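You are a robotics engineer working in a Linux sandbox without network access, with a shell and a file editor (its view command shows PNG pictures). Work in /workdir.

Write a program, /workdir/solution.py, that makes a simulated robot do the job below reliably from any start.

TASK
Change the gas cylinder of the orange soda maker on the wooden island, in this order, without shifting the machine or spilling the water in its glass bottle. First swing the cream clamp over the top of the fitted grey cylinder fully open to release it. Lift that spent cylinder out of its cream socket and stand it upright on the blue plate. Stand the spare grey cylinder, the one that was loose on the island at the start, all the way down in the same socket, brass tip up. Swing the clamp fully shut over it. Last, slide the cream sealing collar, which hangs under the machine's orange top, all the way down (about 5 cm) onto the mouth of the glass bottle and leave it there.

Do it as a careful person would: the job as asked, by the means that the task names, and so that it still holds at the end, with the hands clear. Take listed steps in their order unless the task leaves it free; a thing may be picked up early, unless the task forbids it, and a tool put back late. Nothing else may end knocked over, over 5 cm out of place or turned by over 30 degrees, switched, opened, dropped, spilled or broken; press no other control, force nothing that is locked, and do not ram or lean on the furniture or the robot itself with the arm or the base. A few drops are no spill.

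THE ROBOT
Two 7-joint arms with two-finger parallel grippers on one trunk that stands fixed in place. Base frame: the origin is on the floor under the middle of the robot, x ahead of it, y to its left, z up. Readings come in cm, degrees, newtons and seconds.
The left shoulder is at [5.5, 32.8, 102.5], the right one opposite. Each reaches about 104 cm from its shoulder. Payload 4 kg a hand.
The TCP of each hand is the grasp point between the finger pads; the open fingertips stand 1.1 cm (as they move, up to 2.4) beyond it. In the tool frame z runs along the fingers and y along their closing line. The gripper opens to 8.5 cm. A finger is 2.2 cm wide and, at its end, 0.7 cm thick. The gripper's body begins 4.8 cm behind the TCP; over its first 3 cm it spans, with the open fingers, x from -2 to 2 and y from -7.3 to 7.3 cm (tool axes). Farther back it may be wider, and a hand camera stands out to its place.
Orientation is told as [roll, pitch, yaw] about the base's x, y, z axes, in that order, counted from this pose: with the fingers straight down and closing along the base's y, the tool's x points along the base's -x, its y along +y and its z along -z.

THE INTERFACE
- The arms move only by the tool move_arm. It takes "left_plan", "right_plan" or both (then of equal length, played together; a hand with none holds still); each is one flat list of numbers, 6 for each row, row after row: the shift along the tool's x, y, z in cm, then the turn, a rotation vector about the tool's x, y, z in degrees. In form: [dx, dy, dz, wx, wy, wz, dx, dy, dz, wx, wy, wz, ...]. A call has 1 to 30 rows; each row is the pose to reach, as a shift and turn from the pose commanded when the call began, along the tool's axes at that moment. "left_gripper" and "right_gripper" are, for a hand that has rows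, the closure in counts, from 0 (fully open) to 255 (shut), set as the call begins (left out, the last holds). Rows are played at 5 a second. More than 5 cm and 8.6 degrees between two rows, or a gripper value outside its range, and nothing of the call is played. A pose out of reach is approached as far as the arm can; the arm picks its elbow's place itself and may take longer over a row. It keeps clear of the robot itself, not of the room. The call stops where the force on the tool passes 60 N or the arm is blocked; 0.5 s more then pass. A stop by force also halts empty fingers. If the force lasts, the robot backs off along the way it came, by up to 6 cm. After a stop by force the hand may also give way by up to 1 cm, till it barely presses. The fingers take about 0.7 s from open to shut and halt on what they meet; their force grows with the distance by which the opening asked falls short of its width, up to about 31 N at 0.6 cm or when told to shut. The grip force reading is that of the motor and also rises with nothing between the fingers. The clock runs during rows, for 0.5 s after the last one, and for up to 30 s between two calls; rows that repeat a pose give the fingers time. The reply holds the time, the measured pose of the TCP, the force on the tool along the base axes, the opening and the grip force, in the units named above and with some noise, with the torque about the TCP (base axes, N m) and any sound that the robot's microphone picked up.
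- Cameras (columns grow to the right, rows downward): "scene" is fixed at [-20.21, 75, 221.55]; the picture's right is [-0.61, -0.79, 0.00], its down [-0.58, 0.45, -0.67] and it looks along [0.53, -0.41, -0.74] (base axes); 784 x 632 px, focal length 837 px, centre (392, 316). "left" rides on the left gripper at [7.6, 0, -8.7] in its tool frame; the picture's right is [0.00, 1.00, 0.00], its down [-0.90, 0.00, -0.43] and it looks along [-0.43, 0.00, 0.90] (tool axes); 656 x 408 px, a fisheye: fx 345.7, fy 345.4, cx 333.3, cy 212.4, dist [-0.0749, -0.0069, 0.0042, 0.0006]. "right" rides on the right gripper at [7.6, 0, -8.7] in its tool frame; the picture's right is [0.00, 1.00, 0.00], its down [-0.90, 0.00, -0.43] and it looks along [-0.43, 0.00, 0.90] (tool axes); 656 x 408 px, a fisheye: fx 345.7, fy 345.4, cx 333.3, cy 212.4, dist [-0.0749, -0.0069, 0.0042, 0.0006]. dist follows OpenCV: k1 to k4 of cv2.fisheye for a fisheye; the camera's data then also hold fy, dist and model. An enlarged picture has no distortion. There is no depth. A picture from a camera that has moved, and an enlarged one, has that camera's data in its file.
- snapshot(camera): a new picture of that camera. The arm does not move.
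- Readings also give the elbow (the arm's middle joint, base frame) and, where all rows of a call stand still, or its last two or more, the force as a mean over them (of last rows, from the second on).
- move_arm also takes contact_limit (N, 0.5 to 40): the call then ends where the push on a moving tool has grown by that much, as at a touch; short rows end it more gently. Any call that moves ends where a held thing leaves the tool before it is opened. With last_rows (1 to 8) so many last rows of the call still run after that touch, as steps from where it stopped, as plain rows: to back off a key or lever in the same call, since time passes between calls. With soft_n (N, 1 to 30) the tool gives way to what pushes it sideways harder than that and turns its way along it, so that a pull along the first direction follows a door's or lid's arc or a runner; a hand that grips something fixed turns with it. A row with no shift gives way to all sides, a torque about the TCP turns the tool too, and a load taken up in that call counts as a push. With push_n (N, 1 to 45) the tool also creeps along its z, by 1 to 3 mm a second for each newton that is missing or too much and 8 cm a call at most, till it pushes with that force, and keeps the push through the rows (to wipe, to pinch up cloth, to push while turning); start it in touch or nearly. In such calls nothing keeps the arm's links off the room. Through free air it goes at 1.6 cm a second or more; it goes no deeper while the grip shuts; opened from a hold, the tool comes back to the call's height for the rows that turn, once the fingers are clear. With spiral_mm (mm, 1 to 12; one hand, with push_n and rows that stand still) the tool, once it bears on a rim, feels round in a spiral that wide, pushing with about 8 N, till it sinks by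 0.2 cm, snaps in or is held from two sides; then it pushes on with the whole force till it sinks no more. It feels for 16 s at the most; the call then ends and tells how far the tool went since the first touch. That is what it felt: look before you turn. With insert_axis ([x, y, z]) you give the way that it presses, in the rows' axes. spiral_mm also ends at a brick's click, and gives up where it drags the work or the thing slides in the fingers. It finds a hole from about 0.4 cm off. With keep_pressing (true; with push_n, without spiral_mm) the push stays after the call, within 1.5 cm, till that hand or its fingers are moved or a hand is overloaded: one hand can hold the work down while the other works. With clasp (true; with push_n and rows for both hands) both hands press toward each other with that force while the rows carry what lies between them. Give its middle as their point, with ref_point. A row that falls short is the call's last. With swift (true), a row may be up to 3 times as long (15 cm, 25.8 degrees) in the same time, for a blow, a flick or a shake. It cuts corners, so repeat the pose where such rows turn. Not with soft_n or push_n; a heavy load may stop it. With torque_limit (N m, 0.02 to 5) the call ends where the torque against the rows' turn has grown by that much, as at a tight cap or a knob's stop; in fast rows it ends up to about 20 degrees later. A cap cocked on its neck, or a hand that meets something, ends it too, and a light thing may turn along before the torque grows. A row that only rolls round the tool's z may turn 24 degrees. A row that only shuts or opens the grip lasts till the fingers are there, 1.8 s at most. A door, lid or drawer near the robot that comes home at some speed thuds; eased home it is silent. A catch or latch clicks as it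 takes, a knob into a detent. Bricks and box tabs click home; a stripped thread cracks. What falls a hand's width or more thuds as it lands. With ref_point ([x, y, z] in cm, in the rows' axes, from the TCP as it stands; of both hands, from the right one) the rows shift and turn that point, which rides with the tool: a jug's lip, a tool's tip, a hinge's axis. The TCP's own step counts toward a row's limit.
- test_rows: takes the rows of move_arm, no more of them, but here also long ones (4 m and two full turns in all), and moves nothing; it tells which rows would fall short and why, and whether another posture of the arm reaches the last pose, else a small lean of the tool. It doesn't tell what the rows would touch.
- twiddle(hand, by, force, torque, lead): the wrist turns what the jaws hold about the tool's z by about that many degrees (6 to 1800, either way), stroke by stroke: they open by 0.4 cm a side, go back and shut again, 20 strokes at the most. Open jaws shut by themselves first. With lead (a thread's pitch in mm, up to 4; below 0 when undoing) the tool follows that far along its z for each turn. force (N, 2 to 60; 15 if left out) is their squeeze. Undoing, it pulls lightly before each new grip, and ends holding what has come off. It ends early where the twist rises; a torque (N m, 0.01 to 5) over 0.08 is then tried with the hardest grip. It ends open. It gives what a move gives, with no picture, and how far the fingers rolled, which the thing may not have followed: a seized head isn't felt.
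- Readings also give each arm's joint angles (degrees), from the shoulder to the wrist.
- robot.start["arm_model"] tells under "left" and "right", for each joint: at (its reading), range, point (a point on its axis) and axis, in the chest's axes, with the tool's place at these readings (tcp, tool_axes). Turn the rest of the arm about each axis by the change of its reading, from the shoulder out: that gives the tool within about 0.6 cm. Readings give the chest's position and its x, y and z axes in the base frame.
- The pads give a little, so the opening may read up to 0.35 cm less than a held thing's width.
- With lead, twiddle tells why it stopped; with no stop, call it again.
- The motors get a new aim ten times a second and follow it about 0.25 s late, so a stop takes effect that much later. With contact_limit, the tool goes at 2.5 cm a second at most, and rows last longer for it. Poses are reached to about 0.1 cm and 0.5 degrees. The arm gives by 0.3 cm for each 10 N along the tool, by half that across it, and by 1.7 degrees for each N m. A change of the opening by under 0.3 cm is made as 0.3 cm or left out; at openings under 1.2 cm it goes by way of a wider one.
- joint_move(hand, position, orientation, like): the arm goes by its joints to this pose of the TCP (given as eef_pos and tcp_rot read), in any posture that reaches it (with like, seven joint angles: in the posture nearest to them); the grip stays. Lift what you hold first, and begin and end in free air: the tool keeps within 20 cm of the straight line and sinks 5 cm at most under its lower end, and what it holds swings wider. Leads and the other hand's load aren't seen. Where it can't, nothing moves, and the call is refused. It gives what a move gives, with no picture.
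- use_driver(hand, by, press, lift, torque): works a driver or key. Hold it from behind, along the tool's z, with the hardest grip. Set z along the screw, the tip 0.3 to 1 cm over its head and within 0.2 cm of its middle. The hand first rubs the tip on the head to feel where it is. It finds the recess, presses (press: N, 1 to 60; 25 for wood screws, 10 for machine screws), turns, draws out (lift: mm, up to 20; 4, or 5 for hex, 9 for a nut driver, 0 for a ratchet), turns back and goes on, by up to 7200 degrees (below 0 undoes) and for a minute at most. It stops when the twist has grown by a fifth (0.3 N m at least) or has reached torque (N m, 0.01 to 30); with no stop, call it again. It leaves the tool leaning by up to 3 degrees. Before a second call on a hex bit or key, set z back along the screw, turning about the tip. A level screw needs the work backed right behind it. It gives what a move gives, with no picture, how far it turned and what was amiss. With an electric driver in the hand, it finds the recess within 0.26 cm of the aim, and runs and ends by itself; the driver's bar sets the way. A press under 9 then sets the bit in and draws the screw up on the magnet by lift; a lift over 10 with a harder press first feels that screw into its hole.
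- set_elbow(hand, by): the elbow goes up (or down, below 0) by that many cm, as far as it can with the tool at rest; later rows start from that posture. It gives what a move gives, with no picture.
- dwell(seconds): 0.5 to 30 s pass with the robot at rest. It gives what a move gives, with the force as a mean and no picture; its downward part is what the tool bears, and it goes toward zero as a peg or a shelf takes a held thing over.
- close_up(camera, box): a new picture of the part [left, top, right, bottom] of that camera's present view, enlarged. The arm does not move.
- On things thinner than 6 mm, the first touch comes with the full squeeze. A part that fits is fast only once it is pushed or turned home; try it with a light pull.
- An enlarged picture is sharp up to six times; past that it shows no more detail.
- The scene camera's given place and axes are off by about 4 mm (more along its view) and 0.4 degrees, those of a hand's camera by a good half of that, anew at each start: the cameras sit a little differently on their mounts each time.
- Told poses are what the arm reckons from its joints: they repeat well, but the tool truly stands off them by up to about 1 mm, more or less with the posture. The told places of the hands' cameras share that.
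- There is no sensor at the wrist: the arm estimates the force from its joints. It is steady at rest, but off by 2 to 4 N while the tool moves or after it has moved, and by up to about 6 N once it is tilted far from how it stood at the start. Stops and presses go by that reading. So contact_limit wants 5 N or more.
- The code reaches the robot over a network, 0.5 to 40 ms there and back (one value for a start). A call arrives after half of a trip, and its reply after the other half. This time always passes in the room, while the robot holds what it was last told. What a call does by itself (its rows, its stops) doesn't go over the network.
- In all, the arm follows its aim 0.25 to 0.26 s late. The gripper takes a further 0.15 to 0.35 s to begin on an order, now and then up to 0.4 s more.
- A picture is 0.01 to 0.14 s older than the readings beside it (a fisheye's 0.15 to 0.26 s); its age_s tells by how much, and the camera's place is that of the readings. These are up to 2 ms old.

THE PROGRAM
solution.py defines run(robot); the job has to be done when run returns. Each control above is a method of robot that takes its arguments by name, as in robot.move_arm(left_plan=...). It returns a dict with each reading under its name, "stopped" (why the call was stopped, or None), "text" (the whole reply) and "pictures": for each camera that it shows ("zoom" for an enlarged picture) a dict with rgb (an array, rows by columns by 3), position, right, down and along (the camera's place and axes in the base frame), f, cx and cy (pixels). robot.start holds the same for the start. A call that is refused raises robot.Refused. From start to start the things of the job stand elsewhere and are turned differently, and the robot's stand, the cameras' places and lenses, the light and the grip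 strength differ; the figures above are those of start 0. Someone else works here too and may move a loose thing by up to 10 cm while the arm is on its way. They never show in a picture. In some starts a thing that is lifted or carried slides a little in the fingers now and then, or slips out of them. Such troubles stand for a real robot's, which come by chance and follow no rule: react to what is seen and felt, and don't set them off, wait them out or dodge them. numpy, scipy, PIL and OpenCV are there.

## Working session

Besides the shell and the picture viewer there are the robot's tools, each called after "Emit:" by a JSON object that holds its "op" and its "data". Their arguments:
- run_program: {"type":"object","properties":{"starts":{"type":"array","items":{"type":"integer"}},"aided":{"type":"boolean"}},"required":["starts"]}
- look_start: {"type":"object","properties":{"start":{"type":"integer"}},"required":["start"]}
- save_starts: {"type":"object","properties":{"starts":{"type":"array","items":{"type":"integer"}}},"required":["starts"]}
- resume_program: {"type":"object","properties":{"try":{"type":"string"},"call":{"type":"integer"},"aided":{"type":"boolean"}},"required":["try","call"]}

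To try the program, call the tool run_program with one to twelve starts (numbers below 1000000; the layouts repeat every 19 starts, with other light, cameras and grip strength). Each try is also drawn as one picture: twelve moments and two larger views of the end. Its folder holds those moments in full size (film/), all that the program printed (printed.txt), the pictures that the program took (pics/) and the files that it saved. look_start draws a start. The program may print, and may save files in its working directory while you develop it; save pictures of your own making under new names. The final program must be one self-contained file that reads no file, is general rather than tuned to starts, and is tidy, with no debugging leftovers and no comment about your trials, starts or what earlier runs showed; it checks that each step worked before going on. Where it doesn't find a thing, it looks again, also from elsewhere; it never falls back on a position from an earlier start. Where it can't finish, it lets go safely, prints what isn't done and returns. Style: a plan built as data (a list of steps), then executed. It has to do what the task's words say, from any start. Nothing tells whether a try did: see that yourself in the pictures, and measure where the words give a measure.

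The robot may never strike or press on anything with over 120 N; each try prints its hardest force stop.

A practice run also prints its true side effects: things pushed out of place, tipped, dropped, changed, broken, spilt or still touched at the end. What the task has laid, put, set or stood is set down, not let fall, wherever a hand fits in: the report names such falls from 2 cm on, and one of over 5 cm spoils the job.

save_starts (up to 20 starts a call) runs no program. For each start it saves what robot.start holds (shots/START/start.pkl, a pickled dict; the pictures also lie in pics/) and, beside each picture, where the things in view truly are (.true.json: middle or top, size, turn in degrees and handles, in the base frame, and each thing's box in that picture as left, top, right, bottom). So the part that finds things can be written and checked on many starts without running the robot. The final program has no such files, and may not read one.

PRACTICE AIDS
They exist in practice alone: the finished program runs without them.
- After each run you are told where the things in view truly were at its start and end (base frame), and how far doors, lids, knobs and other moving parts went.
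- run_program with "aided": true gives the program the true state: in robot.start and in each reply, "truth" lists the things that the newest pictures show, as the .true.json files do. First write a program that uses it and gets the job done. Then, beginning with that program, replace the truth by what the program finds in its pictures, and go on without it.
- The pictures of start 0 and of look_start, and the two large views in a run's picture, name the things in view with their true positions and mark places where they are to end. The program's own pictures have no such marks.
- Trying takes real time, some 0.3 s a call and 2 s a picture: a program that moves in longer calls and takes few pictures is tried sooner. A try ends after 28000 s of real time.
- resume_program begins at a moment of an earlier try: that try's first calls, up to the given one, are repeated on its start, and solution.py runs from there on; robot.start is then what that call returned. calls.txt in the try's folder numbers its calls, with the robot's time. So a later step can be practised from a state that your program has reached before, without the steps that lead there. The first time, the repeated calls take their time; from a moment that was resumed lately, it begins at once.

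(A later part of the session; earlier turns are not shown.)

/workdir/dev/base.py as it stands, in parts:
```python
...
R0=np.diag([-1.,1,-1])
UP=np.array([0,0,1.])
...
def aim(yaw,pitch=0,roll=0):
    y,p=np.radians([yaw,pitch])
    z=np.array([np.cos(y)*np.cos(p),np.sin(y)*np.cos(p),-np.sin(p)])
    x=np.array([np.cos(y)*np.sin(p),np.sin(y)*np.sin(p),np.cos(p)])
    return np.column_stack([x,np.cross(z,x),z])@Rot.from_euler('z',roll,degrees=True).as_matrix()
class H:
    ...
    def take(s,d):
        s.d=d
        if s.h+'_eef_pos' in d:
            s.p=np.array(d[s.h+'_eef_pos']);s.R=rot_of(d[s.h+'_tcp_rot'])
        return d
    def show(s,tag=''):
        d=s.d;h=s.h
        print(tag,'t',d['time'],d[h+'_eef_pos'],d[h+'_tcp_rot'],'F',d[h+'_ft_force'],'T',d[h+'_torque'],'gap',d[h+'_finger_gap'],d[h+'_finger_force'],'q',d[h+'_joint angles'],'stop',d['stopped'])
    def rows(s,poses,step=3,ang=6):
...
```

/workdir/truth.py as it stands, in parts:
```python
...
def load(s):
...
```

View /workdir/v/a.png

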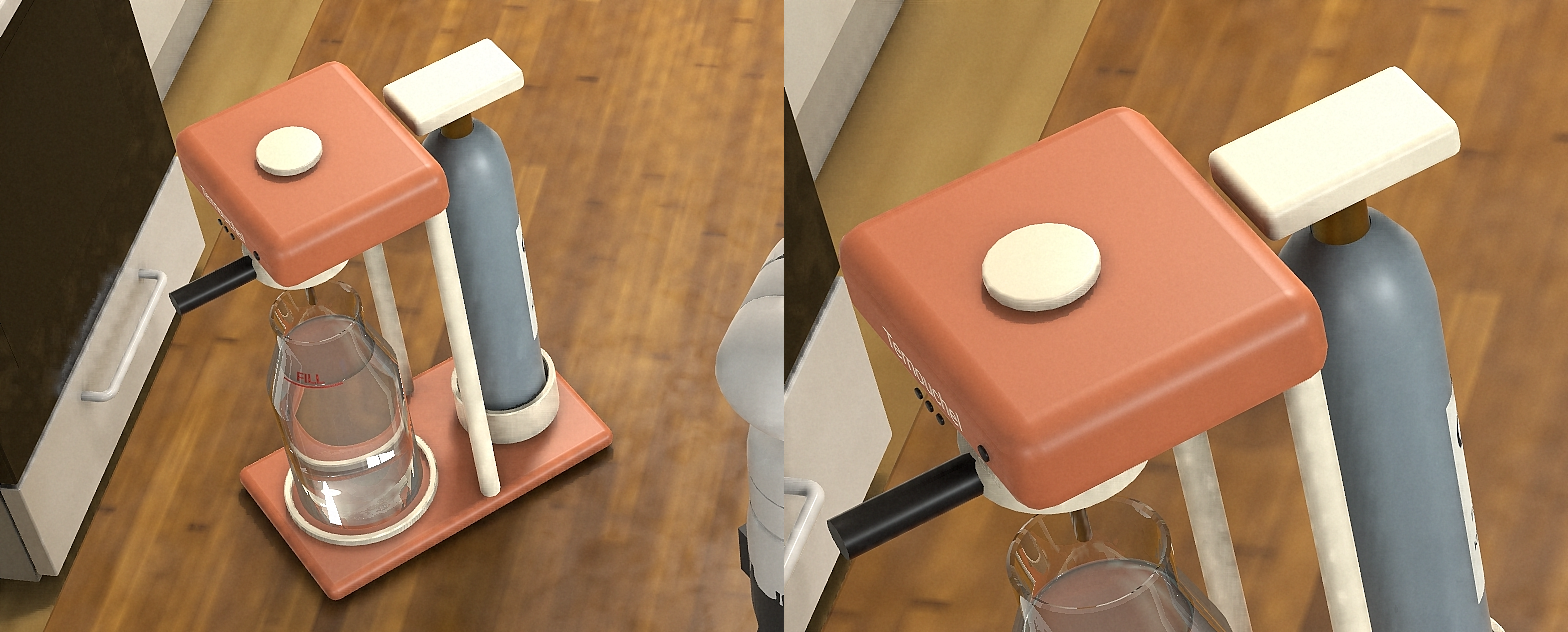

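View /workdir/v/b.png

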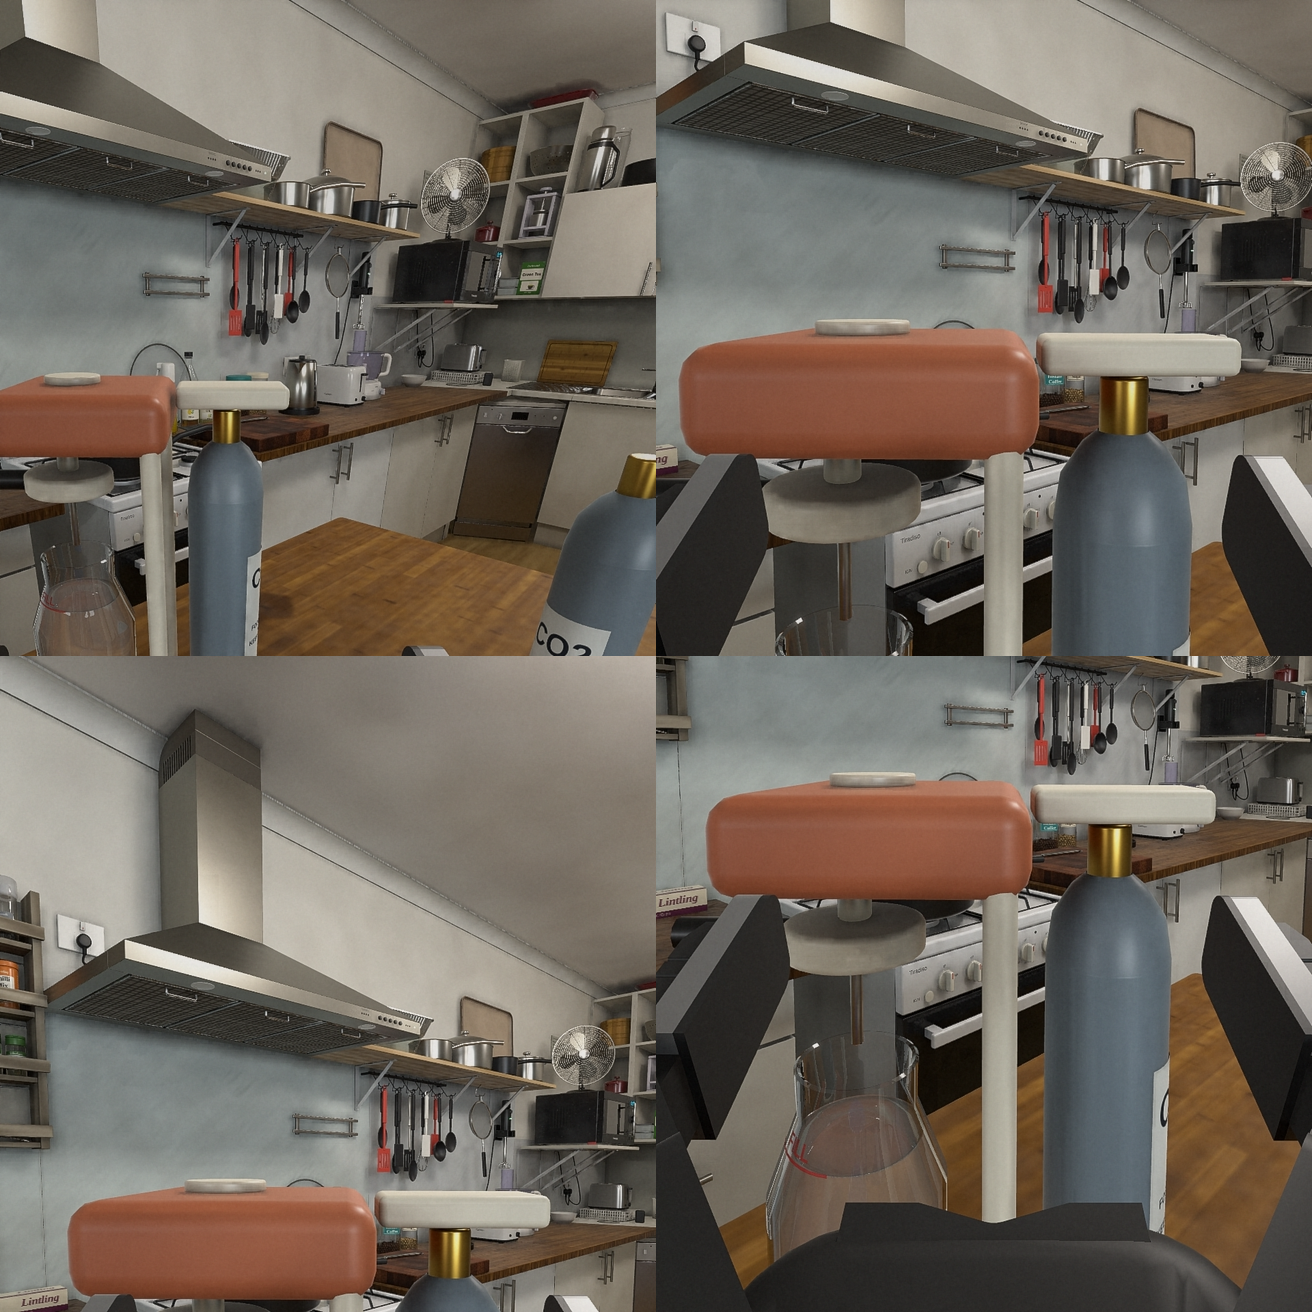

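```bash
cd /workdir; cat > dev/cam.py <<'E'
import numpy as np, json, cv2
def loadpic(base):
    d=json.load(open(base+'.json'))
    d={k:(np.array(v) if isinstance(v,list) else v) for k,v in d.items()}
    d['rgb']=cv2.imread(base+'.png')[:,:,::-1].copy()
    return d
def proj(c,P):
    Q=(np.asarray(P,float)-c['position'])@np.array([c['right'],c['down'],c['along']]).T
    if c.get('model')=='fisheye':
        r=np.hypot(Q[...,0],Q[...,1]);t=np.arctan2(r,Q[...,2]);k=c['dist']
        s=t*(1+k[0]*t**2+k[1]*t**4+k[2]*t**6+k[3]*t**8)/np.maximum(r,1e-9)
    else: s=1/Q[...,2]
    return np.stack([c['cx']+c['f']*Q[...,0]*s,c['cy']+c.get('fy',c['f'])*Q[...,1]*s],-1)
def ray(c,x,y):
    a,b=(x-c['cx'])/c['f'],(y-c['cy'])/c.get('fy',c['f'])
    if c.get('model')=='fisheye':
        td=np.hypot(a,b);t=td;k=c['dist']
        for _ in range(20): t=td/(1+k[0]*t**2+k[1]*t**4+k[2]*t**6+k[3]*t**8)
        s=np.tan(t)/max(td,1e-9);a*=s;b*=s
    v=a*c['right']+b*c['down']+c['along'];return v/np.linalg.norm(v)
def hit(c,x,y,ax,val):
    v=ray(c,x,y);return c['position']+v*(val-c['position'][ax])/v[ax]
E
cd dev; python3 -c "
from cam import *
np.set_printoptions(precision=2,suppress=True)
o=np.array([83.2,28.6,0])
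c=loadpic('../runs/004_start0/pics/012_zoom')
for n,(x,y),X in [('top L',(24,400),77),('top R',(382,400),77),('top bot',(200,458),77),('post L',(329,500),77.7),('post R',(366,500),77.7),('clampL',(381,355),81),('clampR',(585,355),81),('clamp bot',(500,376),81),('brassL',(445,400),83.2),('brassR',(492,400),83.2),('brass bot',(468,435),82.1),('cylL',(397,550),83.2),('cylR',(534,550),83.2),('shoulder',(468,547),80.2),('collarL',(108,497),83.2),('collarR',(264,497),83.2),('collar bot',(186,543),80)]:
    print(n,hit(c,x,y,0,X)-o)
c=loadpic('../runs/004_start0/pics/001_zoom')
for n,(x,y),Z in [('base c1',(240,472),92.6),('base c2',(335,592),92.6),('base c3',(611,433),92.6),('post',(490,490),92.8),('post2',(405,388),92.8),('handle end',(175,302),117.4),('top c1',(180,135),124.2),('top c2',(335,62),124.2),('top c3',(445,170),124.2),('top c4',(280,255),124.2),('btn',(289,150),125.1),('cl1',(384,88),124.5),('cl2',(488,38),124.5),('cl3',(523,68),124.5),('cl4',(417,122),124.5),('ring f',(510,442),92.8),('ring top f',(512,416),95.8),('ring top f',(512,416),96.8),('ring R',(556,380),96.3)]:
    print(n,hit(c,x,y,2,Z)-o)
"
```

```text
top L [ -6.2   16.3  122.54]
top R [ -6.2    4.18 122.58]
top bot [ -6.2   10.37 120.56]
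post L [ -5.5    5.99 118.89]
post R [ -5.5    4.68 118.89]
clampL [ -2.2    4.01 123.74]
clampR [ -2.2   -4.08 123.77]
clamp bot [ -2.2   -0.73 122.92]
brassL [  0.    1.1 121.6]
brassR [  0.    -0.94 121.6 ]
brass bot [ -1.1    0.28 120.3 ]
cylL [  0.     3.1  114.87]
cylR [  0.    -2.96 114.9 ]
shoulder [ -3.     0.55 116.21]
collarL [  0.    15.86 117.22]
collarR [  0.     8.98 117.25]
collar bot [ -3.2   11.66 116.39]
base c1 [ 5.84 19.31 92.6 ]
base c2 [-7.64 19.07 92.6 ]
base c3 [-7.42 -3.63 92.6 ]
post [-6.69  6.11 92.8 ]
post2 [ 5.35  6.07 92.8 ]
handle end [ -0.6   21.45 117.4 ]
top c1 [  5.38  16.49 124.2 ]
top c2 [  5.53   5.61 124.2 ]
top c3 [ -7.37   5.16 124.2 ]
top c4 [ -7.66  16.51 124.2 ]
btn [ -0.92  12.13 125.1 ]
cl1 [  1.12   4.51 124.5 ]
cl2 [  1.23  -3.16 124.5 ]
cl3 [ -2.63  -3.4  124.5 ]
cl4 [ -2.89   4.46 124.5 ]
ring f [-3.8   2.67 92.8 ]
ring top f [-4.16  2.31 95.8 ]
ring top f [-4.95  2.66 96.8 ]
ring R [-3.61 -1.8  96.3 ]
```

```bash
cd /workdir; cat > dev/kin.py <<'E'
class Kin:
    def __init__(s,start,h):
        m=start['arm_model'][h];C=np.array(start['chest axes']).T;o=np.array(start['chest position'])
        s.at=np.array(m['at']);s.lim=np.array(m['range']);s.P=np.array(m['point'])@C.T+o
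        s.A=np.array(m['axis'])@C.T;s.A/=np.linalg.norm(s.A,axis=1)[:,None]
        s.tcp=C@np.array(m['tcp'])+o;s.T=C@np.array(m['tool_axes']).T
    def fk(s,q):
        R=np.eye(3);t=np.zeros(3);P=[];A=[]
        for i in range(7):
            P.append(R@s.P[i]+t);A.append(R@s.A[i])
            r=Rot.from_rotvec(s.A[i]*np.radians(q[i]-s.at[i])).as_matrix()
            t=t+R@(s.P[i]-r@s.P[i]);R=R@r
        return R@s.tcp+t,R@s.T,np.array(P),np.array(A)
    def jac(s,q):
        p,R,P,A=s.fk(q)
        return p,R,np.vstack([np.cross(A,p-P).T,A.T*30])
    def ik(s,p,R,q,bias=None,n=100):
        q=np.array(q,float)
        for i in range(n):
            p0,Rc,J=s.jac(q)
            e=np.r_[p-p0,30*Rot.from_matrix(R@Rc.T).as_rotvec()]
            Ji=J.T@np.linalg.inv(J@J.T+np.eye(6)*.1)
            dq=Ji@e
            if bias is not None and i<n-10: dq+=(np.eye(7)-Ji@J)@(np.radians(bias(q)))*.3
            dq*=min(1,.3/np.abs(dq).max())
            q+=np.degrees(dq)
            if bias is None and np.linalg.norm(e)<1e-3:break
        return q,np.linalg.norm(e)
E
cat dev/base.py dev/kin.py > dev/t.py; cat >> dev/t.py <<'E'
np.set_printoptions(precision=2,suppress=True,linewidth=150)
st=pickle.load(open('/workdir/shots/0/start.pkl','rb'))
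for h in ['left','right']:
    K=Kin(st,h);p,R,P,A=K.fk(np.zeros(7));print(h,p,'\n',R,'\n',np.c_[P,A])
K=Kin(st,'left')
print(K.ik(np.array([37.37,33.54,124.92]),R0,K.at))
b=lambda q:np.array([0,0,-q[2],0,0,0,0])
for h,y in [('left',33),('right',-33)]:
  K=Kin(st,h)
  for s7 in (-90,90):
    print(h,K.ik(np.array([75,y,115]),aim(0,0),[0,30,0,110,0,-50,s7],b))
E
python3 dev/t.py
```

```text
left [  5.98  32.89 206.94] 
 [[-1. -0. -0.]
 [ 0. -1. -0.]
 [-0. -0.  1.]] 
 [[  5.98  33.02  89.64   0.     0.    -1.  ]
 [  5.98  33.56 102.48   0.     1.     0.  ]
 [  5.98  34.2  123.51  -0.     0.     1.  ]
 [  5.98  33.56 144.56   0.     1.     0.  ]
 [  5.98  32.92 165.39  -0.     0.     1.  ]
 [  5.98  32.91 175.99   0.     1.     0.  ]
 [  5.98  32.89 192.74  -0.    -0.     1.  ]]
right [  5.98 -32.85 206.94] 
 [[-1. -0. -0.]
 [ 0. -1.  0.]
 [-0.  0.  1.]] 
 [[  5.98 -32.98  89.64   0.     0.     1.  ]
 [  5.98 -33.52 102.48   0.     1.     0.  ]
 [  5.98 -34.15 123.51   0.    -0.    -1.  ]
 [  5.98 -33.52 144.55   0.     1.    -0.  ]
 [  5.98 -32.89 165.39   0.    -0.    -1.  ]
 [  5.97 -32.86 175.99   0.     1.    -0.  ]
 [  5.98 -32.84 192.73   0.    -0.    -1.  ]]
(array([-121.01,  -18.13,  -83.98,   64.48,  -20.16,  116.03, -151.81]), np.float64(3.6625447669210446e-06))
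left (array([ -0.16,  26.88,   0.  , 115.84,   0.19, -52.72,  -0.12]), np.float64(7.71016045316884e-14))
left (array([ -0.16,  26.88,  -0.  , 115.84,   0.19, -52.72,  -0.12]), np.float64(5.4734438502458927e-14))
right (array([ -0.22,  26.86,   0.  , 115.84,   0.28, -52.7 ,  -0.17]), np.float64(7.497598264975744e-14))
right (array([ -0.22,  26.86,  -0.  , 115.84,   0.28, -52.7 ,  -0.17]), np.float64(7.059610392539273e-14))
```

```bash
cd /workdir; cat dev/base.py dev/kin.py > solution.py; cat >> solution.py <<'E'
def run(robot):
    np.set_printoptions(precision=1,suppress=True,linewidth=150)
    A=H(robot,'right');K=Kin(robot.start,'right')
    b=lambda q:np.array([0,0,-q[2],0,0,0,0])
    def q():return np.array(A.d['right_joint angles'])
    def jm(p,R,j3=0):
        qq,e=K.ik(np.array(p,float),R,[0,30,0,110,0,-50,0],lambda q:np.array([0,0,j3-q[2],0,0,0,0]))
        t=A.d['time'];w=time.time()
        A.jm(p,R,qq);print('jm',p,'want',qq,'got',q(),'dt',round(A.d['time']-t,1),'real',round(time.time()-w,1),A.d['stopped'],np.linalg.norm(A.p-p))
    def go(p,R,**kw):
        qq=q()
        for pp,RR in A.rows([(p,R)],1,2): qq,e=K.ik(pp,RR,qq)
        t=A.d['time'];w=time.time()
        A.go([(p,R)],**kw);print('go',p,'pinv',qq,'got',q(),'dt',round(A.d['time']-t,1),'real',round(time.time()-w,1),A.d['stopped'],round(np.linalg.norm(A.p-p),2),A.d['right_ft_force'])
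    jm([62,-33,125],aim(0,30))
    go([70,-33,115],aim(0,0))
    go([70,-33,115],aim(0,0))
    go([75,-20,115],aim(30,0))
    go([65,-20,115],aim(60,0))
    go([55,-20,112],aim(80,0))
    go([65,-20,115],aim(60,0))
    go([75,-20,115],aim(30,0))
    go([70,-33,115],aim(0,0))
    go([95,-33,115],aim(0,0))
    go([102,-33,115],aim(0,0))
    go([90,-33,115],aim(0,0))
    go([80,-33,115],aim(-30,0))
    jm([80,-33,115],aim(-30,0),20)
    go([80,-33,118],aim(-30,0))
    jm([80,-33,118],aim(-30,0),-20)
    go([80,-33,115],aim(-30,0))
    jm([80,-30,115],aim(-20,0),0)
    jm([75,-20,115],aim(10,0),0)
    go([62,-20,115],aim(10,0))
    go([55,-20,115],aim(10,15))
    print(A.d['text'])
    print(robot.test_rows(right_plan=[0,0,10,0,0,0,0,0,20,0,0,0])['text'])
    A.take(robot.set_elbow(hand='right',by=5));print(A.d['text'])
E
```

```text
(no output)
```

Emit:
{"op": "run_program", "data": {"starts": [0], "aided": true}}

```text
start 0: the program ran to its end; ended at 40 s after 23 calls; force stops 0; side effects: none; picture: runs/005_start0/film.png
truly, at the start (base frame, cm): soda maker cylinder clamp middle [83.2, 28.3, 123.7], turned to -0.0 degrees (shut 0.0, open 100.0); soda gas cylinder middle [83.2, 28.6, 107.8], turned 0.0 degrees; side plate middle [40.4, 32.0, 92.1], turned 9.0 degrees; soda gas cylinder middle [75.7, 2.4, 106.0], turned -161.0 degrees; soda maker cylinder bay top [83.2, 28.6, 92.8], turned -180.0 degrees; soda maker sealing head middle [83.2, 41.8, 117.4], slid to 0.06 (shut 0.0, open 5.3)
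truly, at the end (base frame, cm): soda maker cylinder clamp middle [83.2, 28.3, 123.7], turned to -0.0 degrees (shut 0.0, open 100.0); soda gas cylinder middle [83.2, 28.6, 107.8], turned 0.0 degrees; side plate middle [40.4, 32.0, 92.1], turned 9.0 degrees; soda gas cylinder middle [75.7, 2.4, 106.0], turned -161.0 degrees; soda maker cylinder bay top [83.2, 28.6, 92.8], turned -180.0 degrees; soda maker sealing head middle [83.2, 41.8, 117.4], slid to 0.06 (shut 0.0, open 5.3)
truly, parts that move: soda maker cylinder clamp turns from 0 (shut) to 100 (open) degrees: -0 at the start, -0 to -0 on the way, -0 at the end; soda maker sealing head slides from 0 (shut) to 53 (open) mm: 0.6 at the start, 0.6 to 0.6 on the way, 0.6 at the end
.4 None 0.06 [-0.9, 1.5, -1.1]
jm [80, -33, 118] want [  5.6  37.4 -20.   90.6 -57.  -66.2  50.8] got [  7.   36.9 -17.7  90.6 -57.9 -64.9  50.4] dt 2.4 real 3.4 None 0.04123105625618219
go [80, -33, 115] pinv [  7.3  39.6 -17.2  92.5 -55.4 -67.4  46. ] got [  7.7  39.7 -16.6  92.7 -55.  -67.5  45.5] dt 1.0 real 1.4 None 0.11 [1.2, 2.1, 0.8]
jm [80, -30, 115] want [ 16.7  35.3   0.   98.7 -47.  -54.8  31.7] got [ 17.6  35.2   1.3  98.8 -47.2 -54.4  31.1] dt 1.5 real 2.4 None 0.03316624790355704
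jm [75, -20, 115] want [ 11.   28.   -0.  113.6  -1.2 -51.6   0.8] got [ 10.4  27.9  -0.6 113.6  -1.1 -51.5   1. ] dt 3.1 real 4.2 None 0.08124038404636356
go [62, -20, 115] pinv [ 14.6  16.6  -2.1 135.6  -7.4 -62.5   4.1] got [ 14.7  16.7  -2.3 135.7  -7.6 -62.7   4.2] dt 1.6 real 2.3 None 0.13 [0.4, 2.2, -2.5]
go [55, -20, 115] pinv [ 17.5  -2.4  -3.7 135.6 -22.1 -29.7  16.4] got [ 18.2  -2.4  -3.9 135.4 -24.9 -29.8  18.4] dt 1.3 real 2.0 None 0.09 [-1.2, 2.6, -3.3]
time: 38.8
left_eef_pos: [37.39, 33.51, 112.91]
left_tcp_rot: [0.0, -0.1, -0.1]
left_ft_force: [-0.2, 0.8, 1.0]
left_torque: [-0.12, -0.08, -0.04]
left_finger_gap: 8.51
left_finger_force: 0.1
left_joint angles: [-109.5, -21.7, -76.6, 89.9, -21.2, 95.0, -148.0]
left_elbow: [10.39, 17.49, 141.3]
right_eef_pos: [55.0, -19.92, 115.03]
right_tcp_rot: [-0.1, 74.9, -170.6]
right_ft_force: [-1.2, 2.6, -3.3]
right_torque: [0.1, -0.35, -0.58]
right_finger_gap: 8.51
right_finger_force: 0.1
right_joint angles: [18.2, -2.4, -3.9, 135.4, -24.9, -29.8, 18.4]
right_elbow: [4.41, -34.1, 144.51]
right joints allow a turn about the tool's z of: [190.0, -160.0]
chest position: [-0.02, 0.02, 102.48]
chest axes: [[1.0, 0.0, 0.0], [0.0, 1.0, 0.0], [0.0, 0.0, 1.0]]
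every row is in reach
time: 39.6
left_eef_pos: [37.39, 33.52, 112.91]
left_tcp_rot: [0.0, -0.1, -0.1]
left_ft_force: [-0.3, 0.8, 1.0]
left_torque: [-0.11, -0.09, -0.04]
left_finger_gap: 8.51
left_finger_force: 0.1
left_joint angles: [-109.5, -21.7, -76.6, 89.9, -21.2, 95.0, -148.0]
left_elbow: [10.39, 17.49, 141.3]
right_eef_pos: [55.04, -19.93, 115.03]
right_tcp_rot: [-0.1, 74.9, -170.6]
right_ft_force: [-1.4, 2.7, -3.9]
right_torque: [0.1, -0.42, -0.59]
right_finger_gap: 8.51
right_finger_force: 0.0
right_joint angles: [18.1, -2.4, -3.9, 135.3, -24.9, -29.8, 18.4]
right_elbow: [4.41, -34.1, 144.51]
right hand out of reach, approached as far as the arm can: row 1
chest position: [-0.02, 0.02, 102.48]
chest axes: [[1.0, 0.0, 0.0], [0.0, 1.0, 0.0], [0.0, 0.0, 1.0]]
```

```bash
cd /workdir; head -17 runs/005_start0/printed.txt
```

```text
jm [62, -33, 125] want [ -0.3  -2.7  -0.  100.   -0.7  22.6   0.8] got [  4.8  -2.8   4.8 100.2   0.2  22.6   0.3] dt 7.2 real 9.8 None 0.03162277660168424
go [70, -33, 115] pinv [  3.9  22.2   5.4 124.9   1.2 -57.1  -2.7] got [ -0.6  22.2  -0.6 124.9  -0.1 -57.1   0.2] dt 2.0 real 3.0 None 0.11 [0.4, 1.5, -2.8]
go [70, -33, 115] pinv [ -0.7  22.3  -0.6 124.8   0.2 -57.1   0.1] got [ -0.5  22.3  -0.6 124.6  -0.1 -57.    0.2] dt 0.7 real 1.0 None 0.06 [1.3, 3.1, -1.8]
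go [75, -20, 115] pinv [ -9.8  31.3  -8.8 107.6  41.2 -53.8 -22. ] got [-10.1  31.3  -9.2 107.6  41.2 -53.7 -21.9] dt 1.7 real 2.4 None 0.05 [0.8, 1.6, -3.2]
go [65, -20, 115] pinv [-24.5  34.7 -10.1 100.9  84.  -76.3 -43.4] got [-24.9  34.7 -10.7 101.   84.1 -75.9 -43.5] dt 1.7 real 2.3 None 0.06 [1.2, 3.2, -3.1]
go [55, -20, 112] pinv [-28.9  39.1 -10.7  99.6 102.3 -92.2 -42.2] got [-29.2  39.3 -11.   99.9 102.1 -92.  -41.7] dt 1.4 real 2.0 None 0.05 [1.4, 1.3, -2.9]
go [65, -20, 115] pinv [-25.1  34.8 -11.  100.9  84.3 -75.8 -43.4] got [-25.2  35.2 -11.2 100.1  85.  -76.1 -44.1] dt 1.3 real 1.8 None 0.09 [1.8, 1.4, -4.2]
go [75, -20, 115] pinv [-11.2  31.5 -10.8 107.6  41.1 -53.1 -21. ] got [-10.6  31.5  -9.9 107.9  40.8 -53.9 -21. ] dt 1.7 real 2.4 None 0.12 [0.4, 2.7, -4.6]
go [70, -33, 115] pinv [ -1.8  22.4  -1.9 124.7  -0.  -57.1   0.8] got [ -1.7  22.3  -2.3 124.9  -1.  -57.2   1.4] dt 1.7 real 2.2 None 0.13 [-0.6, 1.7, -2.6]
go [95, -33, 115] pinv [ -0.8  47.5  -1.3  73.   -0.1 -30.5   1.1] got [ -0.5  47.5  -1.   72.9  -0.2 -30.5   0.9] dt 2.4 real 3.3 None 0.17 [0.1, 2.7, -2.0]
go [102, -33, 115] pinv [ -0.4  57.2  -0.7  51.9   0.1 -19.1   0.5] got [ -0.4  57.2  -0.7  52.2   0.1 -19.4   0.5] dt 1.1 real 1.6 None 0.15 [0.4, 3.8, -2.4]
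go [90, -33, 115] pinv [ -0.9  41.7  -1.2  85.3  -0.1 -37.    0.9] got [ -1.7  41.7  -2.   85.2   1.3 -36.9   0.2] dt 1.3 real 1.8 None 0.13 [-0.4, 3.7, -1.8]
go [80, -33, 115] pinv [ 27.2  38.4  14.6  93.4 -62.2 -53.   36.1] got [ 29.6  38.7  18.4  93.4 -63.  -51.1  34.8] dt 1.9 real 2.6 None 0.05 [0.6, 2.1, -0.6]
jm [80, -33, 115] want [ 30.6  38.8  20.   93.5 -63.2 -50.4  34.4] got [ 30.6  38.9  20.   93.4 -63.3 -50.4  34.4] dt 0.9 real 1.4 None 0.07483314773548293
go [80, -33, 118] pinv [ 30.8  36.2  20.4  91.7 -65.7 -48.4  39.4] got [ 30.8  36.1  20.4  91.8 -65.8 -48.4  39.4] dt 0.9 real 1.4 None 0.06 [-0.9, 1.5, -1.1]
jm [80, -33, 118] want [  5.6  37.4 -20.   90.6 -57.  -66.2  50.8] got [  7.   36.9 -17.7  90.6 -57.9 -64.9  50.4] dt 2.4 real 3.4 None 0.04123105625618219
go [80, -33, 115] pinv [  7.3  39.6 -17.2  92.5 -55.4 -67.4  46. ] got [  7.7  39.7 -16.6  92.7 -55.  -67.5  45.5] dt 1.0 real 1.4 None 0.11 [1.2, 2.1, 0.8]
```

```bash
cd /workdir; cat dev/base.py dev/kin.py dev/cam.py > solution.py; cat >> solution.py <<'E'
def run(robot):
    A=H(robot,'right');K=Kin(robot.start,'right');sc=robot.start['pictures']['scene']
    b=lambda q:np.array([0,0,-q[2],0,0,0,0])
    p=np.array([45,-25,120.])
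    v=sc['position']-p;v/=np.linalg.norm(v)
    z=np.array([0,0,-1.]);z=z-v*(z@v);z/=np.linalg.norm(z)
    out=[]
    for i,(x,g) in enumerate([(-v,0),(-v,255),(np.cross(v,z),255)]):
        R=np.column_stack([x,np.cross(z,x),z])
        A.jm(p,R);A.go([(p,R)]*8,grip=g);A.show()
        c=proj(sc,p-9*z);w=85
        d=robot.close_up(camera='scene',box=[int(c[0]-w),int(c[1]-w),int(c[0]+w),int(c[1]+w)])
        out.append((A.p,A.R,d['pictures']['zoom']))
    pickle.dump(out,open('hand.pkl','wb'))
E
```

```text
(no output)
```

Emit:
{"op": "run_program", "data": {"starts": [10], "aided": true}}

```text
start 10: the program ran to its end; ended at 13 s after 9 calls; force stops 0; side effects: none; picture: runs/006_start10/film.png
truly, at the start (base frame, cm): soda maker cylinder clamp middle [75.5, 15.2, 123.7], turned to -0.0 degrees (shut 0.0, open 100.0); soda gas cylinder middle [75.5, 15.5, 107.8], turned 0.0 degrees; side plate middle [34.9, 33.2, 92.1], turned 118.0 degrees; soda gas cylinder middle [74.1, -10.0, 106.0], turned 67.0 degrees; soda maker cylinder bay top [75.5, 15.5, 92.8], turned -180.0 degrees; soda maker sealing head middle [75.5, 28.7, 117.4], slid to 0.06 (shut 0.0, open 5.3); soda maker middle [75.5, 22.5, 107.7], turned -180.0 degrees; soda maker gas button middle [75.5, 26.7, 124.8], slid to -0.0 (shut 0.0, open 0.3); soda carafe middle [75.5, 27.7, 101.9], turned -135.0 degrees
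truly, at the end (base frame, cm): soda maker cylinder clamp middle [75.5, 15.2, 123.7], turned to -0.0 degrees (shut 0.0, open 100.0); soda gas cylinder middle [75.5, 15.5, 107.8], turned 0.0 degrees; side plate middle [34.9, 33.2, 92.1], turned 118.0 degrees; soda gas cylinder middle [74.1, -10.0, 106.0], turned 67.0 degrees; soda maker cylinder bay top [75.5, 15.5, 92.8], turned -180.0 degrees; soda maker sealing head middle [75.5, 28.7, 117.4], slid to 0.06 (shut 0.0, open 5.3); soda maker middle [75.5, 22.5, 107.7], turned -180.0 degrees; soda maker gas button middle [75.5, 26.7, 124.8], slid to -0.0 (shut 0.0, open 0.3); soda carafe middle [75.5, 27.7, 101.9], turned -135.0 degrees
truly, parts that move: soda maker cylinder clamp turns from 0 (shut) to 100 (open) degrees: -0 at the start, -0 to -0 on the way, -0 at the end; soda maker sealing head slides from 0 (shut) to 53 (open) mm: 0.6 at the start, 0.6 to 0.6 on the way, 0.6 at the end; soda maker gas button slides from 0 (shut) to 3 (open) mm: -0 at the start, -0 to -0 on the way, -0 at the end
 t 4.3 [45.05, -24.97, 120.06] [-0.1, -39.5, 44.4] F [1.8, 1.0, -1.0] T [0.16, 0.05, 0.29] gap 8.52 0.1 q [119.6, -57.2, 37.2, 99.3, 56.0, 89.2, 157.0] stop None
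 t 7.3 [45.07, -25.04, 119.93] [0.1, -38.9, 43.9] F [1.1, 2.1, -0.4] T [-0.16, 0.03, 0.1] gap 0.0 36.6 q [118.0, -55.9, 38.7, 99.0, 54.5, 87.7, 158.2] stop None
 t 12.5 [45.02, -25.0, 119.94] [39.2, 0.1, -46.2] F [-0.6, 0.8, 1.5] T [-0.13, 0.07, 0.0] gap 0.0 35.8 q [77.1, -27.4, 54.2, 99.8, 7.4, 60.0, 113.4] stop None
```

```bash
cd /workdir/dev; python3 -c "
from cam import *
import pickle
o=pickle.load(open('../runs/006_start10/hand.pkl','rb'))
ims=[]
for i,(p,R,c) in enumerate(o):
    ax=R[:,1] if i<2 else R[:,0]
    a=np.arange(-12,12,.05);z=np.arange(-25,5,.05)
    P=p+a[None,:,None]*ax+z[:,None,None]*R[:,2]
    uv=proj(c,P).astype(np.float32)
    im=cv2.remap(c['rgb'],uv[...,0],uv[...,1],cv2.INTER_LINEAR)
    im=(255*(im/255.)**.6).astype(np.uint8)
    for k in range(-12,13,2): cv2.line(im,(int((k+12)*20),0),(int((k+12)*20),600),(255,0,0) if k==0 else (0,160,255),1) if k%4==0 else None
    for k in range(-24,5,4): cv2.line(im,(0,int((k+25)*20)),(480,int((k+25)*20)),(255,0,0) if k==0 else (0,160,255),1)
    ims.append(im)
cv2.imwrite('../v/a.png',np.hstack(ims)[:,:,::-1])
"
```

```text
(no output)
```

View /workdir/v/a.png

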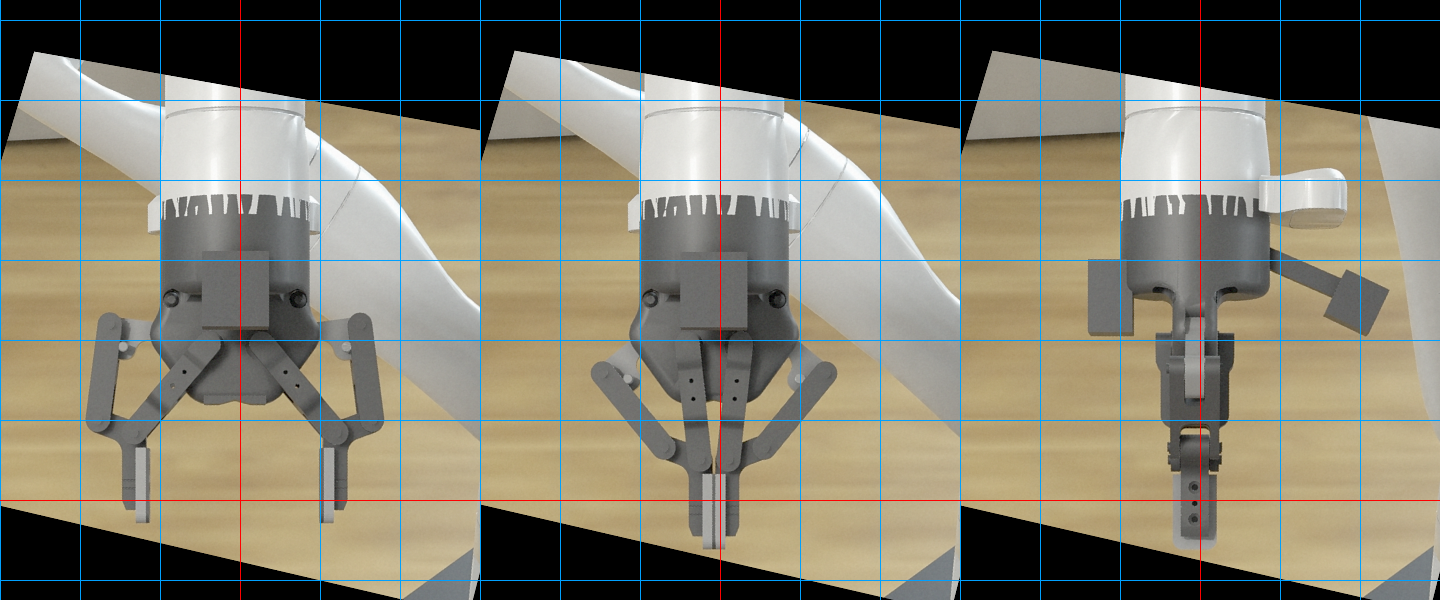

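```bash
cd /workdir; cat > dev/phys.py <<'E'
def run(robot):
    np.set_printoptions(precision=1,suppress=True,linewidth=150)
    A=H(robot,'left');K=Kin(robot.start,'left')
    T=robot.start['truth']
    bay=np.array([t for t in T if 'bay' in t['name']][0]['top']);o=bay*[1,1,0]
    plate=np.array([t for t in T if 'plate' in t['name']][0]['centre'])
    spare=np.array([t for t in T if 'gas cyl' in t['name'] and t['centre'][2]<107][0]['centre'])
    u=np.array([0,1.,0]);v=np.array([-1.,0,0])
    def M(a,b,z):return o+a*u+b*v+z*UP
    def show(tag):
        d=A.d;print(tag,d['time'],A.p,'F',d['left_ft_force'],'T',d['left_torque'],'gap',d['left_finger_gap'],d['left_finger_force'],np.round(d['left_joint angles']),d['stopped'],[l for l in d['text'].split('\n') if not l.startswith(('left_','right_','chest','time','left joints'))])
    def truth():
        d=robot.snapshot(camera='left')
        print('   ',[(t['name'][-8:],t.get('now',t.get('centre')),t.get('tilt')) for t in d['truth'] if 'bay' not in t['name'] and 'button' not in t['name']])
    def jm(p,R):
        qq,e=K.ik(np.array(p,float),R,[0,30,0,110,0,-50,0],lambda q:np.array([0,0,-q[2],0,0,0,0]))
        A.jm(p,R,qq);show('jm')
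    def arc(ph,r,n):
        c,s=np.cos(np.radians(ph)),np.sin(np.radians(ph));return 3.8-r*c+n*s,124.5+r*s+n*c
    R=aim(10,10);z=R[:,2]
    A.go([(A.p+[0,0,5],A.R)])
    jm(M(-3.5,0,121.4)-18*z+[0,0,4],R);truth()
    A.go([(M(-3.5,0,121.4)-9*z,R)],grip=255);truth()
    A.go([(M(-3.5,0,121.4)-1.5*z,R)],step=1);show('under');truth()
    for ph in [5,10,15,20,30,45,60,75,90,95,100,103]:
        a,h=arc(ph,7,-1.6-1.1*abs(np.cos(np.radians(ph)))-1.25*np.sin(np.radians(ph)))
        A.go([(M(a,0,h)-1.5*z,R)]*3,step=.5);show(f'ph{ph}')
        if ph in(20,60,90,95,100,103):truth()
    A.go([(A.p-2*u,R),(A.p-2*u-12*z,R)]);truth()
    R=aim(42,0);z=R[:,2];g=M(0,0,112.8)
    A.go([(g-16*z+[0,0,8],R)],grip=0);show('pre');truth()
    A.go([(g-10*z,R)]);truth()
    A.go([(g,R)]*2,step=1);show('at');truth()
    A.go([(g,R)]*8,grip=255);show('grip');truth()
    A.go([(g+[0,0,4.5],R)]*3,step=.5);show('lift');truth()
    A.go([(g+[0,0,4.5]-10*z,R)],step=1.5);show('out')
    R2=aim(80,0);p2=np.array([plate[0],plate[1],91.8+20])
    A.go([(np.array([62,25,114]),aim(55,0)),(p2+[0,0,3],R2)],step=1.5,ang=3);show('over');truth()
    A.go([(p2+[0,0,3],R2)]*3);show('rest')
    A.go([(p2+[0,0,-1],R2)],step=.2,contact_limit=6);show('down');truth()
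    A.go([(A.p,A.R)]*8,grip=0);show('open');truth()
    A.go([(A.p-9*R2[:,2],A.R)]);show('back');truth()
    g2=spare*[1,1,0]+[0,0,111];R3=aim(-5,0);z3=R3[:,2]
    A.go([(np.array([55,12,115]),aim(35,0)),(g2-10*z3,R3)]);show('pre');truth()
    A.go([(g2,R3)]*2,step=1);show('at');truth()
    A.go([(g2,R3)]*8,grip=255);show('grip');truth()
    A.go([(g2+[0,0,2],R3)]*3,step=.5);show('lift');truth()
    A.go([(g-10*z+[0,0,4.5],R),(g+[0,0,4.5],R)],step=1.5,ang=3);A.go([(g+[0,0,4.5],R)]*3);show('over');truth()
    A.go([(g+[0,0,-1],R)],step=.2,contact_limit=6);show('down');truth()
    A.go([(A.p,A.R)]*8,grip=0);show('open');truth()
    A.go([(A.p-11*z,A.R)]);show('back');truth()
    R=aim(0,10);z=R[:,2]
    a,h=arc(100,7,2.3)
    A.go([(M(a,0,h)-14*z,R)],grip=255);truth()
    A.go([(M(a,0,h)-1.5*z,R)],step=1);show('behind')
    for ph in [90,75,60,45,30,20,15,10,5,2,0,-2]:
        a,h=arc(ph,7,1.1*abs(np.cos(np.radians(ph)))+1.25*np.sin(np.radians(ph)))
        A.go([(M(a,0,h)-1.5*z,R)]*3,step=.5);show(f'ph{ph}')
        if ph in(60,20,5,2,0,-2):truth()
    A.go([(A.p+[0,0,3],R),(A.p+[0,0,3]-16*z,R)]);truth()
    R=aim(-25,20);z=R[:,2]
    A.go([(M(19.3,0,124)-14*z,R)]);show('pre');truth()
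    A.go([(M(19.3,0,119.8)-1*z,R)],step=1);show('over');truth()
    for h in [119,118,117,116,115,114.4,114,113.7]:
        A.go([(M(19.3,0,h)-1*z,R)]*3,step=.4,contact_limit=35);show(f'h{h}')
        if h<115.5:truth()
    A.go([(A.p+[0,0,2],R),(A.p+[0,0,2]-12*z,R)]);truth()
    robot.dwell(seconds=3);truth()
E
cat dev/base.py dev/kin.py dev/cam.py dev/phys.py > solution.py
```

```text
(no output)
```

Emit:
{"op": "run_program", "data": {"starts": [0], "aided": true}}

```text
start 0: the program ran to its end; ended at 146 s after 107 calls; force stops 0; side effects: gas cylinder on the floor; picture: runs/007_start0/film.png
truly, at the start (base frame, cm): soda maker cylinder clamp middle [83.2, 28.3, 123.7], turned to -0.0 degrees (shut 0.0, open 100.0); soda gas cylinder middle [83.2, 28.6, 107.8], turned 0.0 degrees; side plate middle [40.4, 32.0, 92.1], turned 9.0 degrees; soda gas cylinder middle [75.7, 2.4, 106.0], turned -161.0 degrees; soda maker cylinder bay top [83.2, 28.6, 92.8], turned -180.0 degrees; soda maker sealing head middle [83.2, 41.8, 117.4], slid to 0.06 (shut 0.0, open 5.3)
truly, at the end (base frame, cm): soda maker cylinder clamp middle [83.2, 28.2, 123.7], turned to -0.0 degrees (shut 0.0, open 100.0); soda gas cylinder middle [40.5, 31.9, 106.5], turned 41.0 degrees; side plate middle [40.4, 32.0, 92.1], turned 9.0 degrees; soda gas cylinder middle [241.1, -106.0, 3.0], turned 144.0 degrees; soda maker cylinder bay top [83.2, 28.5, 92.8], turned 179.0 degrees; soda maker sealing head middle [83.4, 41.6, 112.1], slid to 5.3 (shut 0.0, open 5.3); soda maker gas button middle [83.3, 39.7, 124.8], slid to -0.0 (shut 0.0, open 0.3); soda maker middle [83.3, 35.4, 107.7], turned 179.0 degrees; soda carafe middle [83.3, 40.6, 101.9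], turned -136.0 degrees
truly, parts that move: soda maker cylinder clamp turns from 0 (shut) to 100 (open) degrees: -0 at the start, -0 to 100 on the way, -0 at the end; soda maker sealing head slides from 0 (shut) to 53 (open) mm: 0.6 at the start, 0.4 to 53 on the way, 53 at the end; soda maker gas button slides from 0 (shut) to 3 (open) mm: -0 at the start, -0 to -0 on the way, -0 at the end
  63. -108.   78.   87.] None []
h118 131.0 [ 82.3  48.4 118.8] F [5.0, 2.4, 10.7] T [-0.07, 0.17, -0.77] gap 0.0 22.8 [  -3.   46.   58.   65. -109.   78.   90.] None []
h117 132.8 [ 82.3  48.4 117.3] F [6.2, 5.0, 10.0] T [-0.17, -0.03, -0.89] gap 0.0 23.1 [  -4.   47.   57.   65. -109.   78.   90.] None []
h116 134.3 [ 82.4  48.4 116.3] F [5.9, 4.0, 9.8] T [-0.12, -0.03, -0.83] gap 0.0 22.8 [  -3.   47.   57.   67. -109.   78.   92.] None []
h115 135.8 [ 82.3  48.3 115.2] F [8.0, 4.6, 9.5] T [-0.07, 0.15, -0.76] gap 0.0 22.9 [  -3.   48.   58.   68. -110.   78.   94.] None []
    [('er clamp', -0.0, None), ('cylinder', [40.5, 31.9, 106.5], 0), ('de plate', [40.4, 32.0, 92.1], 0), ('cylinder', [241.1, -106.0, 3.0], 90), ('ing head', 4.67, None), ('da maker', [83.3, 35.4, 107.7], 0), ('a carafe', [83.3, 40.6, 101.9], 0)]
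h114.4 137.2 [ 82.4  48.3 114.7] F [6.6, 5.0, 10.0] T [-0.05, 0.25, -0.85] gap 0.0 22.9 [  -3.   49.   57.   69. -111.   78.   94.] None ['heard: click']
    [('er clamp', -0.0, None), ('cylinder', [40.5, 31.9, 106.5], 0), ('de plate', [40.4, 32.0, 92.1], 0), ('cylinder', [241.1, -106.0, 3.0], 90), ('ing head', 5.22, None), ('da maker', [83.3, 35.4, 107.7], 0), ('a carafe', [83.3, 40.6, 101.9], 0)]
h114 138.3 [ 82.4  48.3 114.6] F [9.2, 5.6, 12.2] T [0.06, 0.21, -0.82] gap 0.0 22.4 [  -3.   49.   57.   69. -111.   78.   95.] None []
    [('er clamp', -0.0, None), ('cylinder', [40.5, 31.9, 106.5], 0), ('de plate', [40.4, 32.0, 92.1], 0), ('cylinder', [241.1, -106.0, 3.0], 90), ('ing head', 5.3, None), ('da maker', [83.3, 35.4, 107.7], 0), ('a carafe', [83.3, 40.6, 101.9], 0)]
h113.7 139.6 [ 82.4  48.3 114.6] F [11.1, 6.6, 16.6] T [0.02, -0.03, -0.8] gap 0.0 22.7 [  -3.   49.   57.   69. -111.   78.   95.] None []
    [('er clamp', -0.0, None), ('cylinder', [40.5, 31.9, 106.5], 0), ('de plate', [40.4, 32.0, 92.1], 0), ('cylinder', [241.1, -106.0, 3.0], 90), ('ing head', 5.3, None), ('da maker', [83.3, 35.4, 107.7], 0), ('a carafe', [83.3, 40.6, 101.9], 0)]
    [('er clamp', -0.0, None), ('cylinder', [40.5, 31.9, 106.5], 0), ('de plate', [40.4, 32.0, 92.1], 0), ('cylinder', [241.1, -106.0, 3.0], 90), ('ing head', 5.3, None), ('da maker', [83.3, 35.4, 107.7], 0), ('a carafe', [83.3, 40.6, 101.9], 0)]
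    [('er clamp', -0.0, None), ('cylinder', [40.5, 31.9, 106.5], 0), ('de plate', [40.4, 32.0, 92.1], 0), ('cylinder', [241.1, -106.0, 3.0], 90), ('ing head', 5.3, None), ('da maker', [83.3, 35.4, 107.7], 0), ('a carafe', [83.3, 40.6, 101.9], 0)]
```

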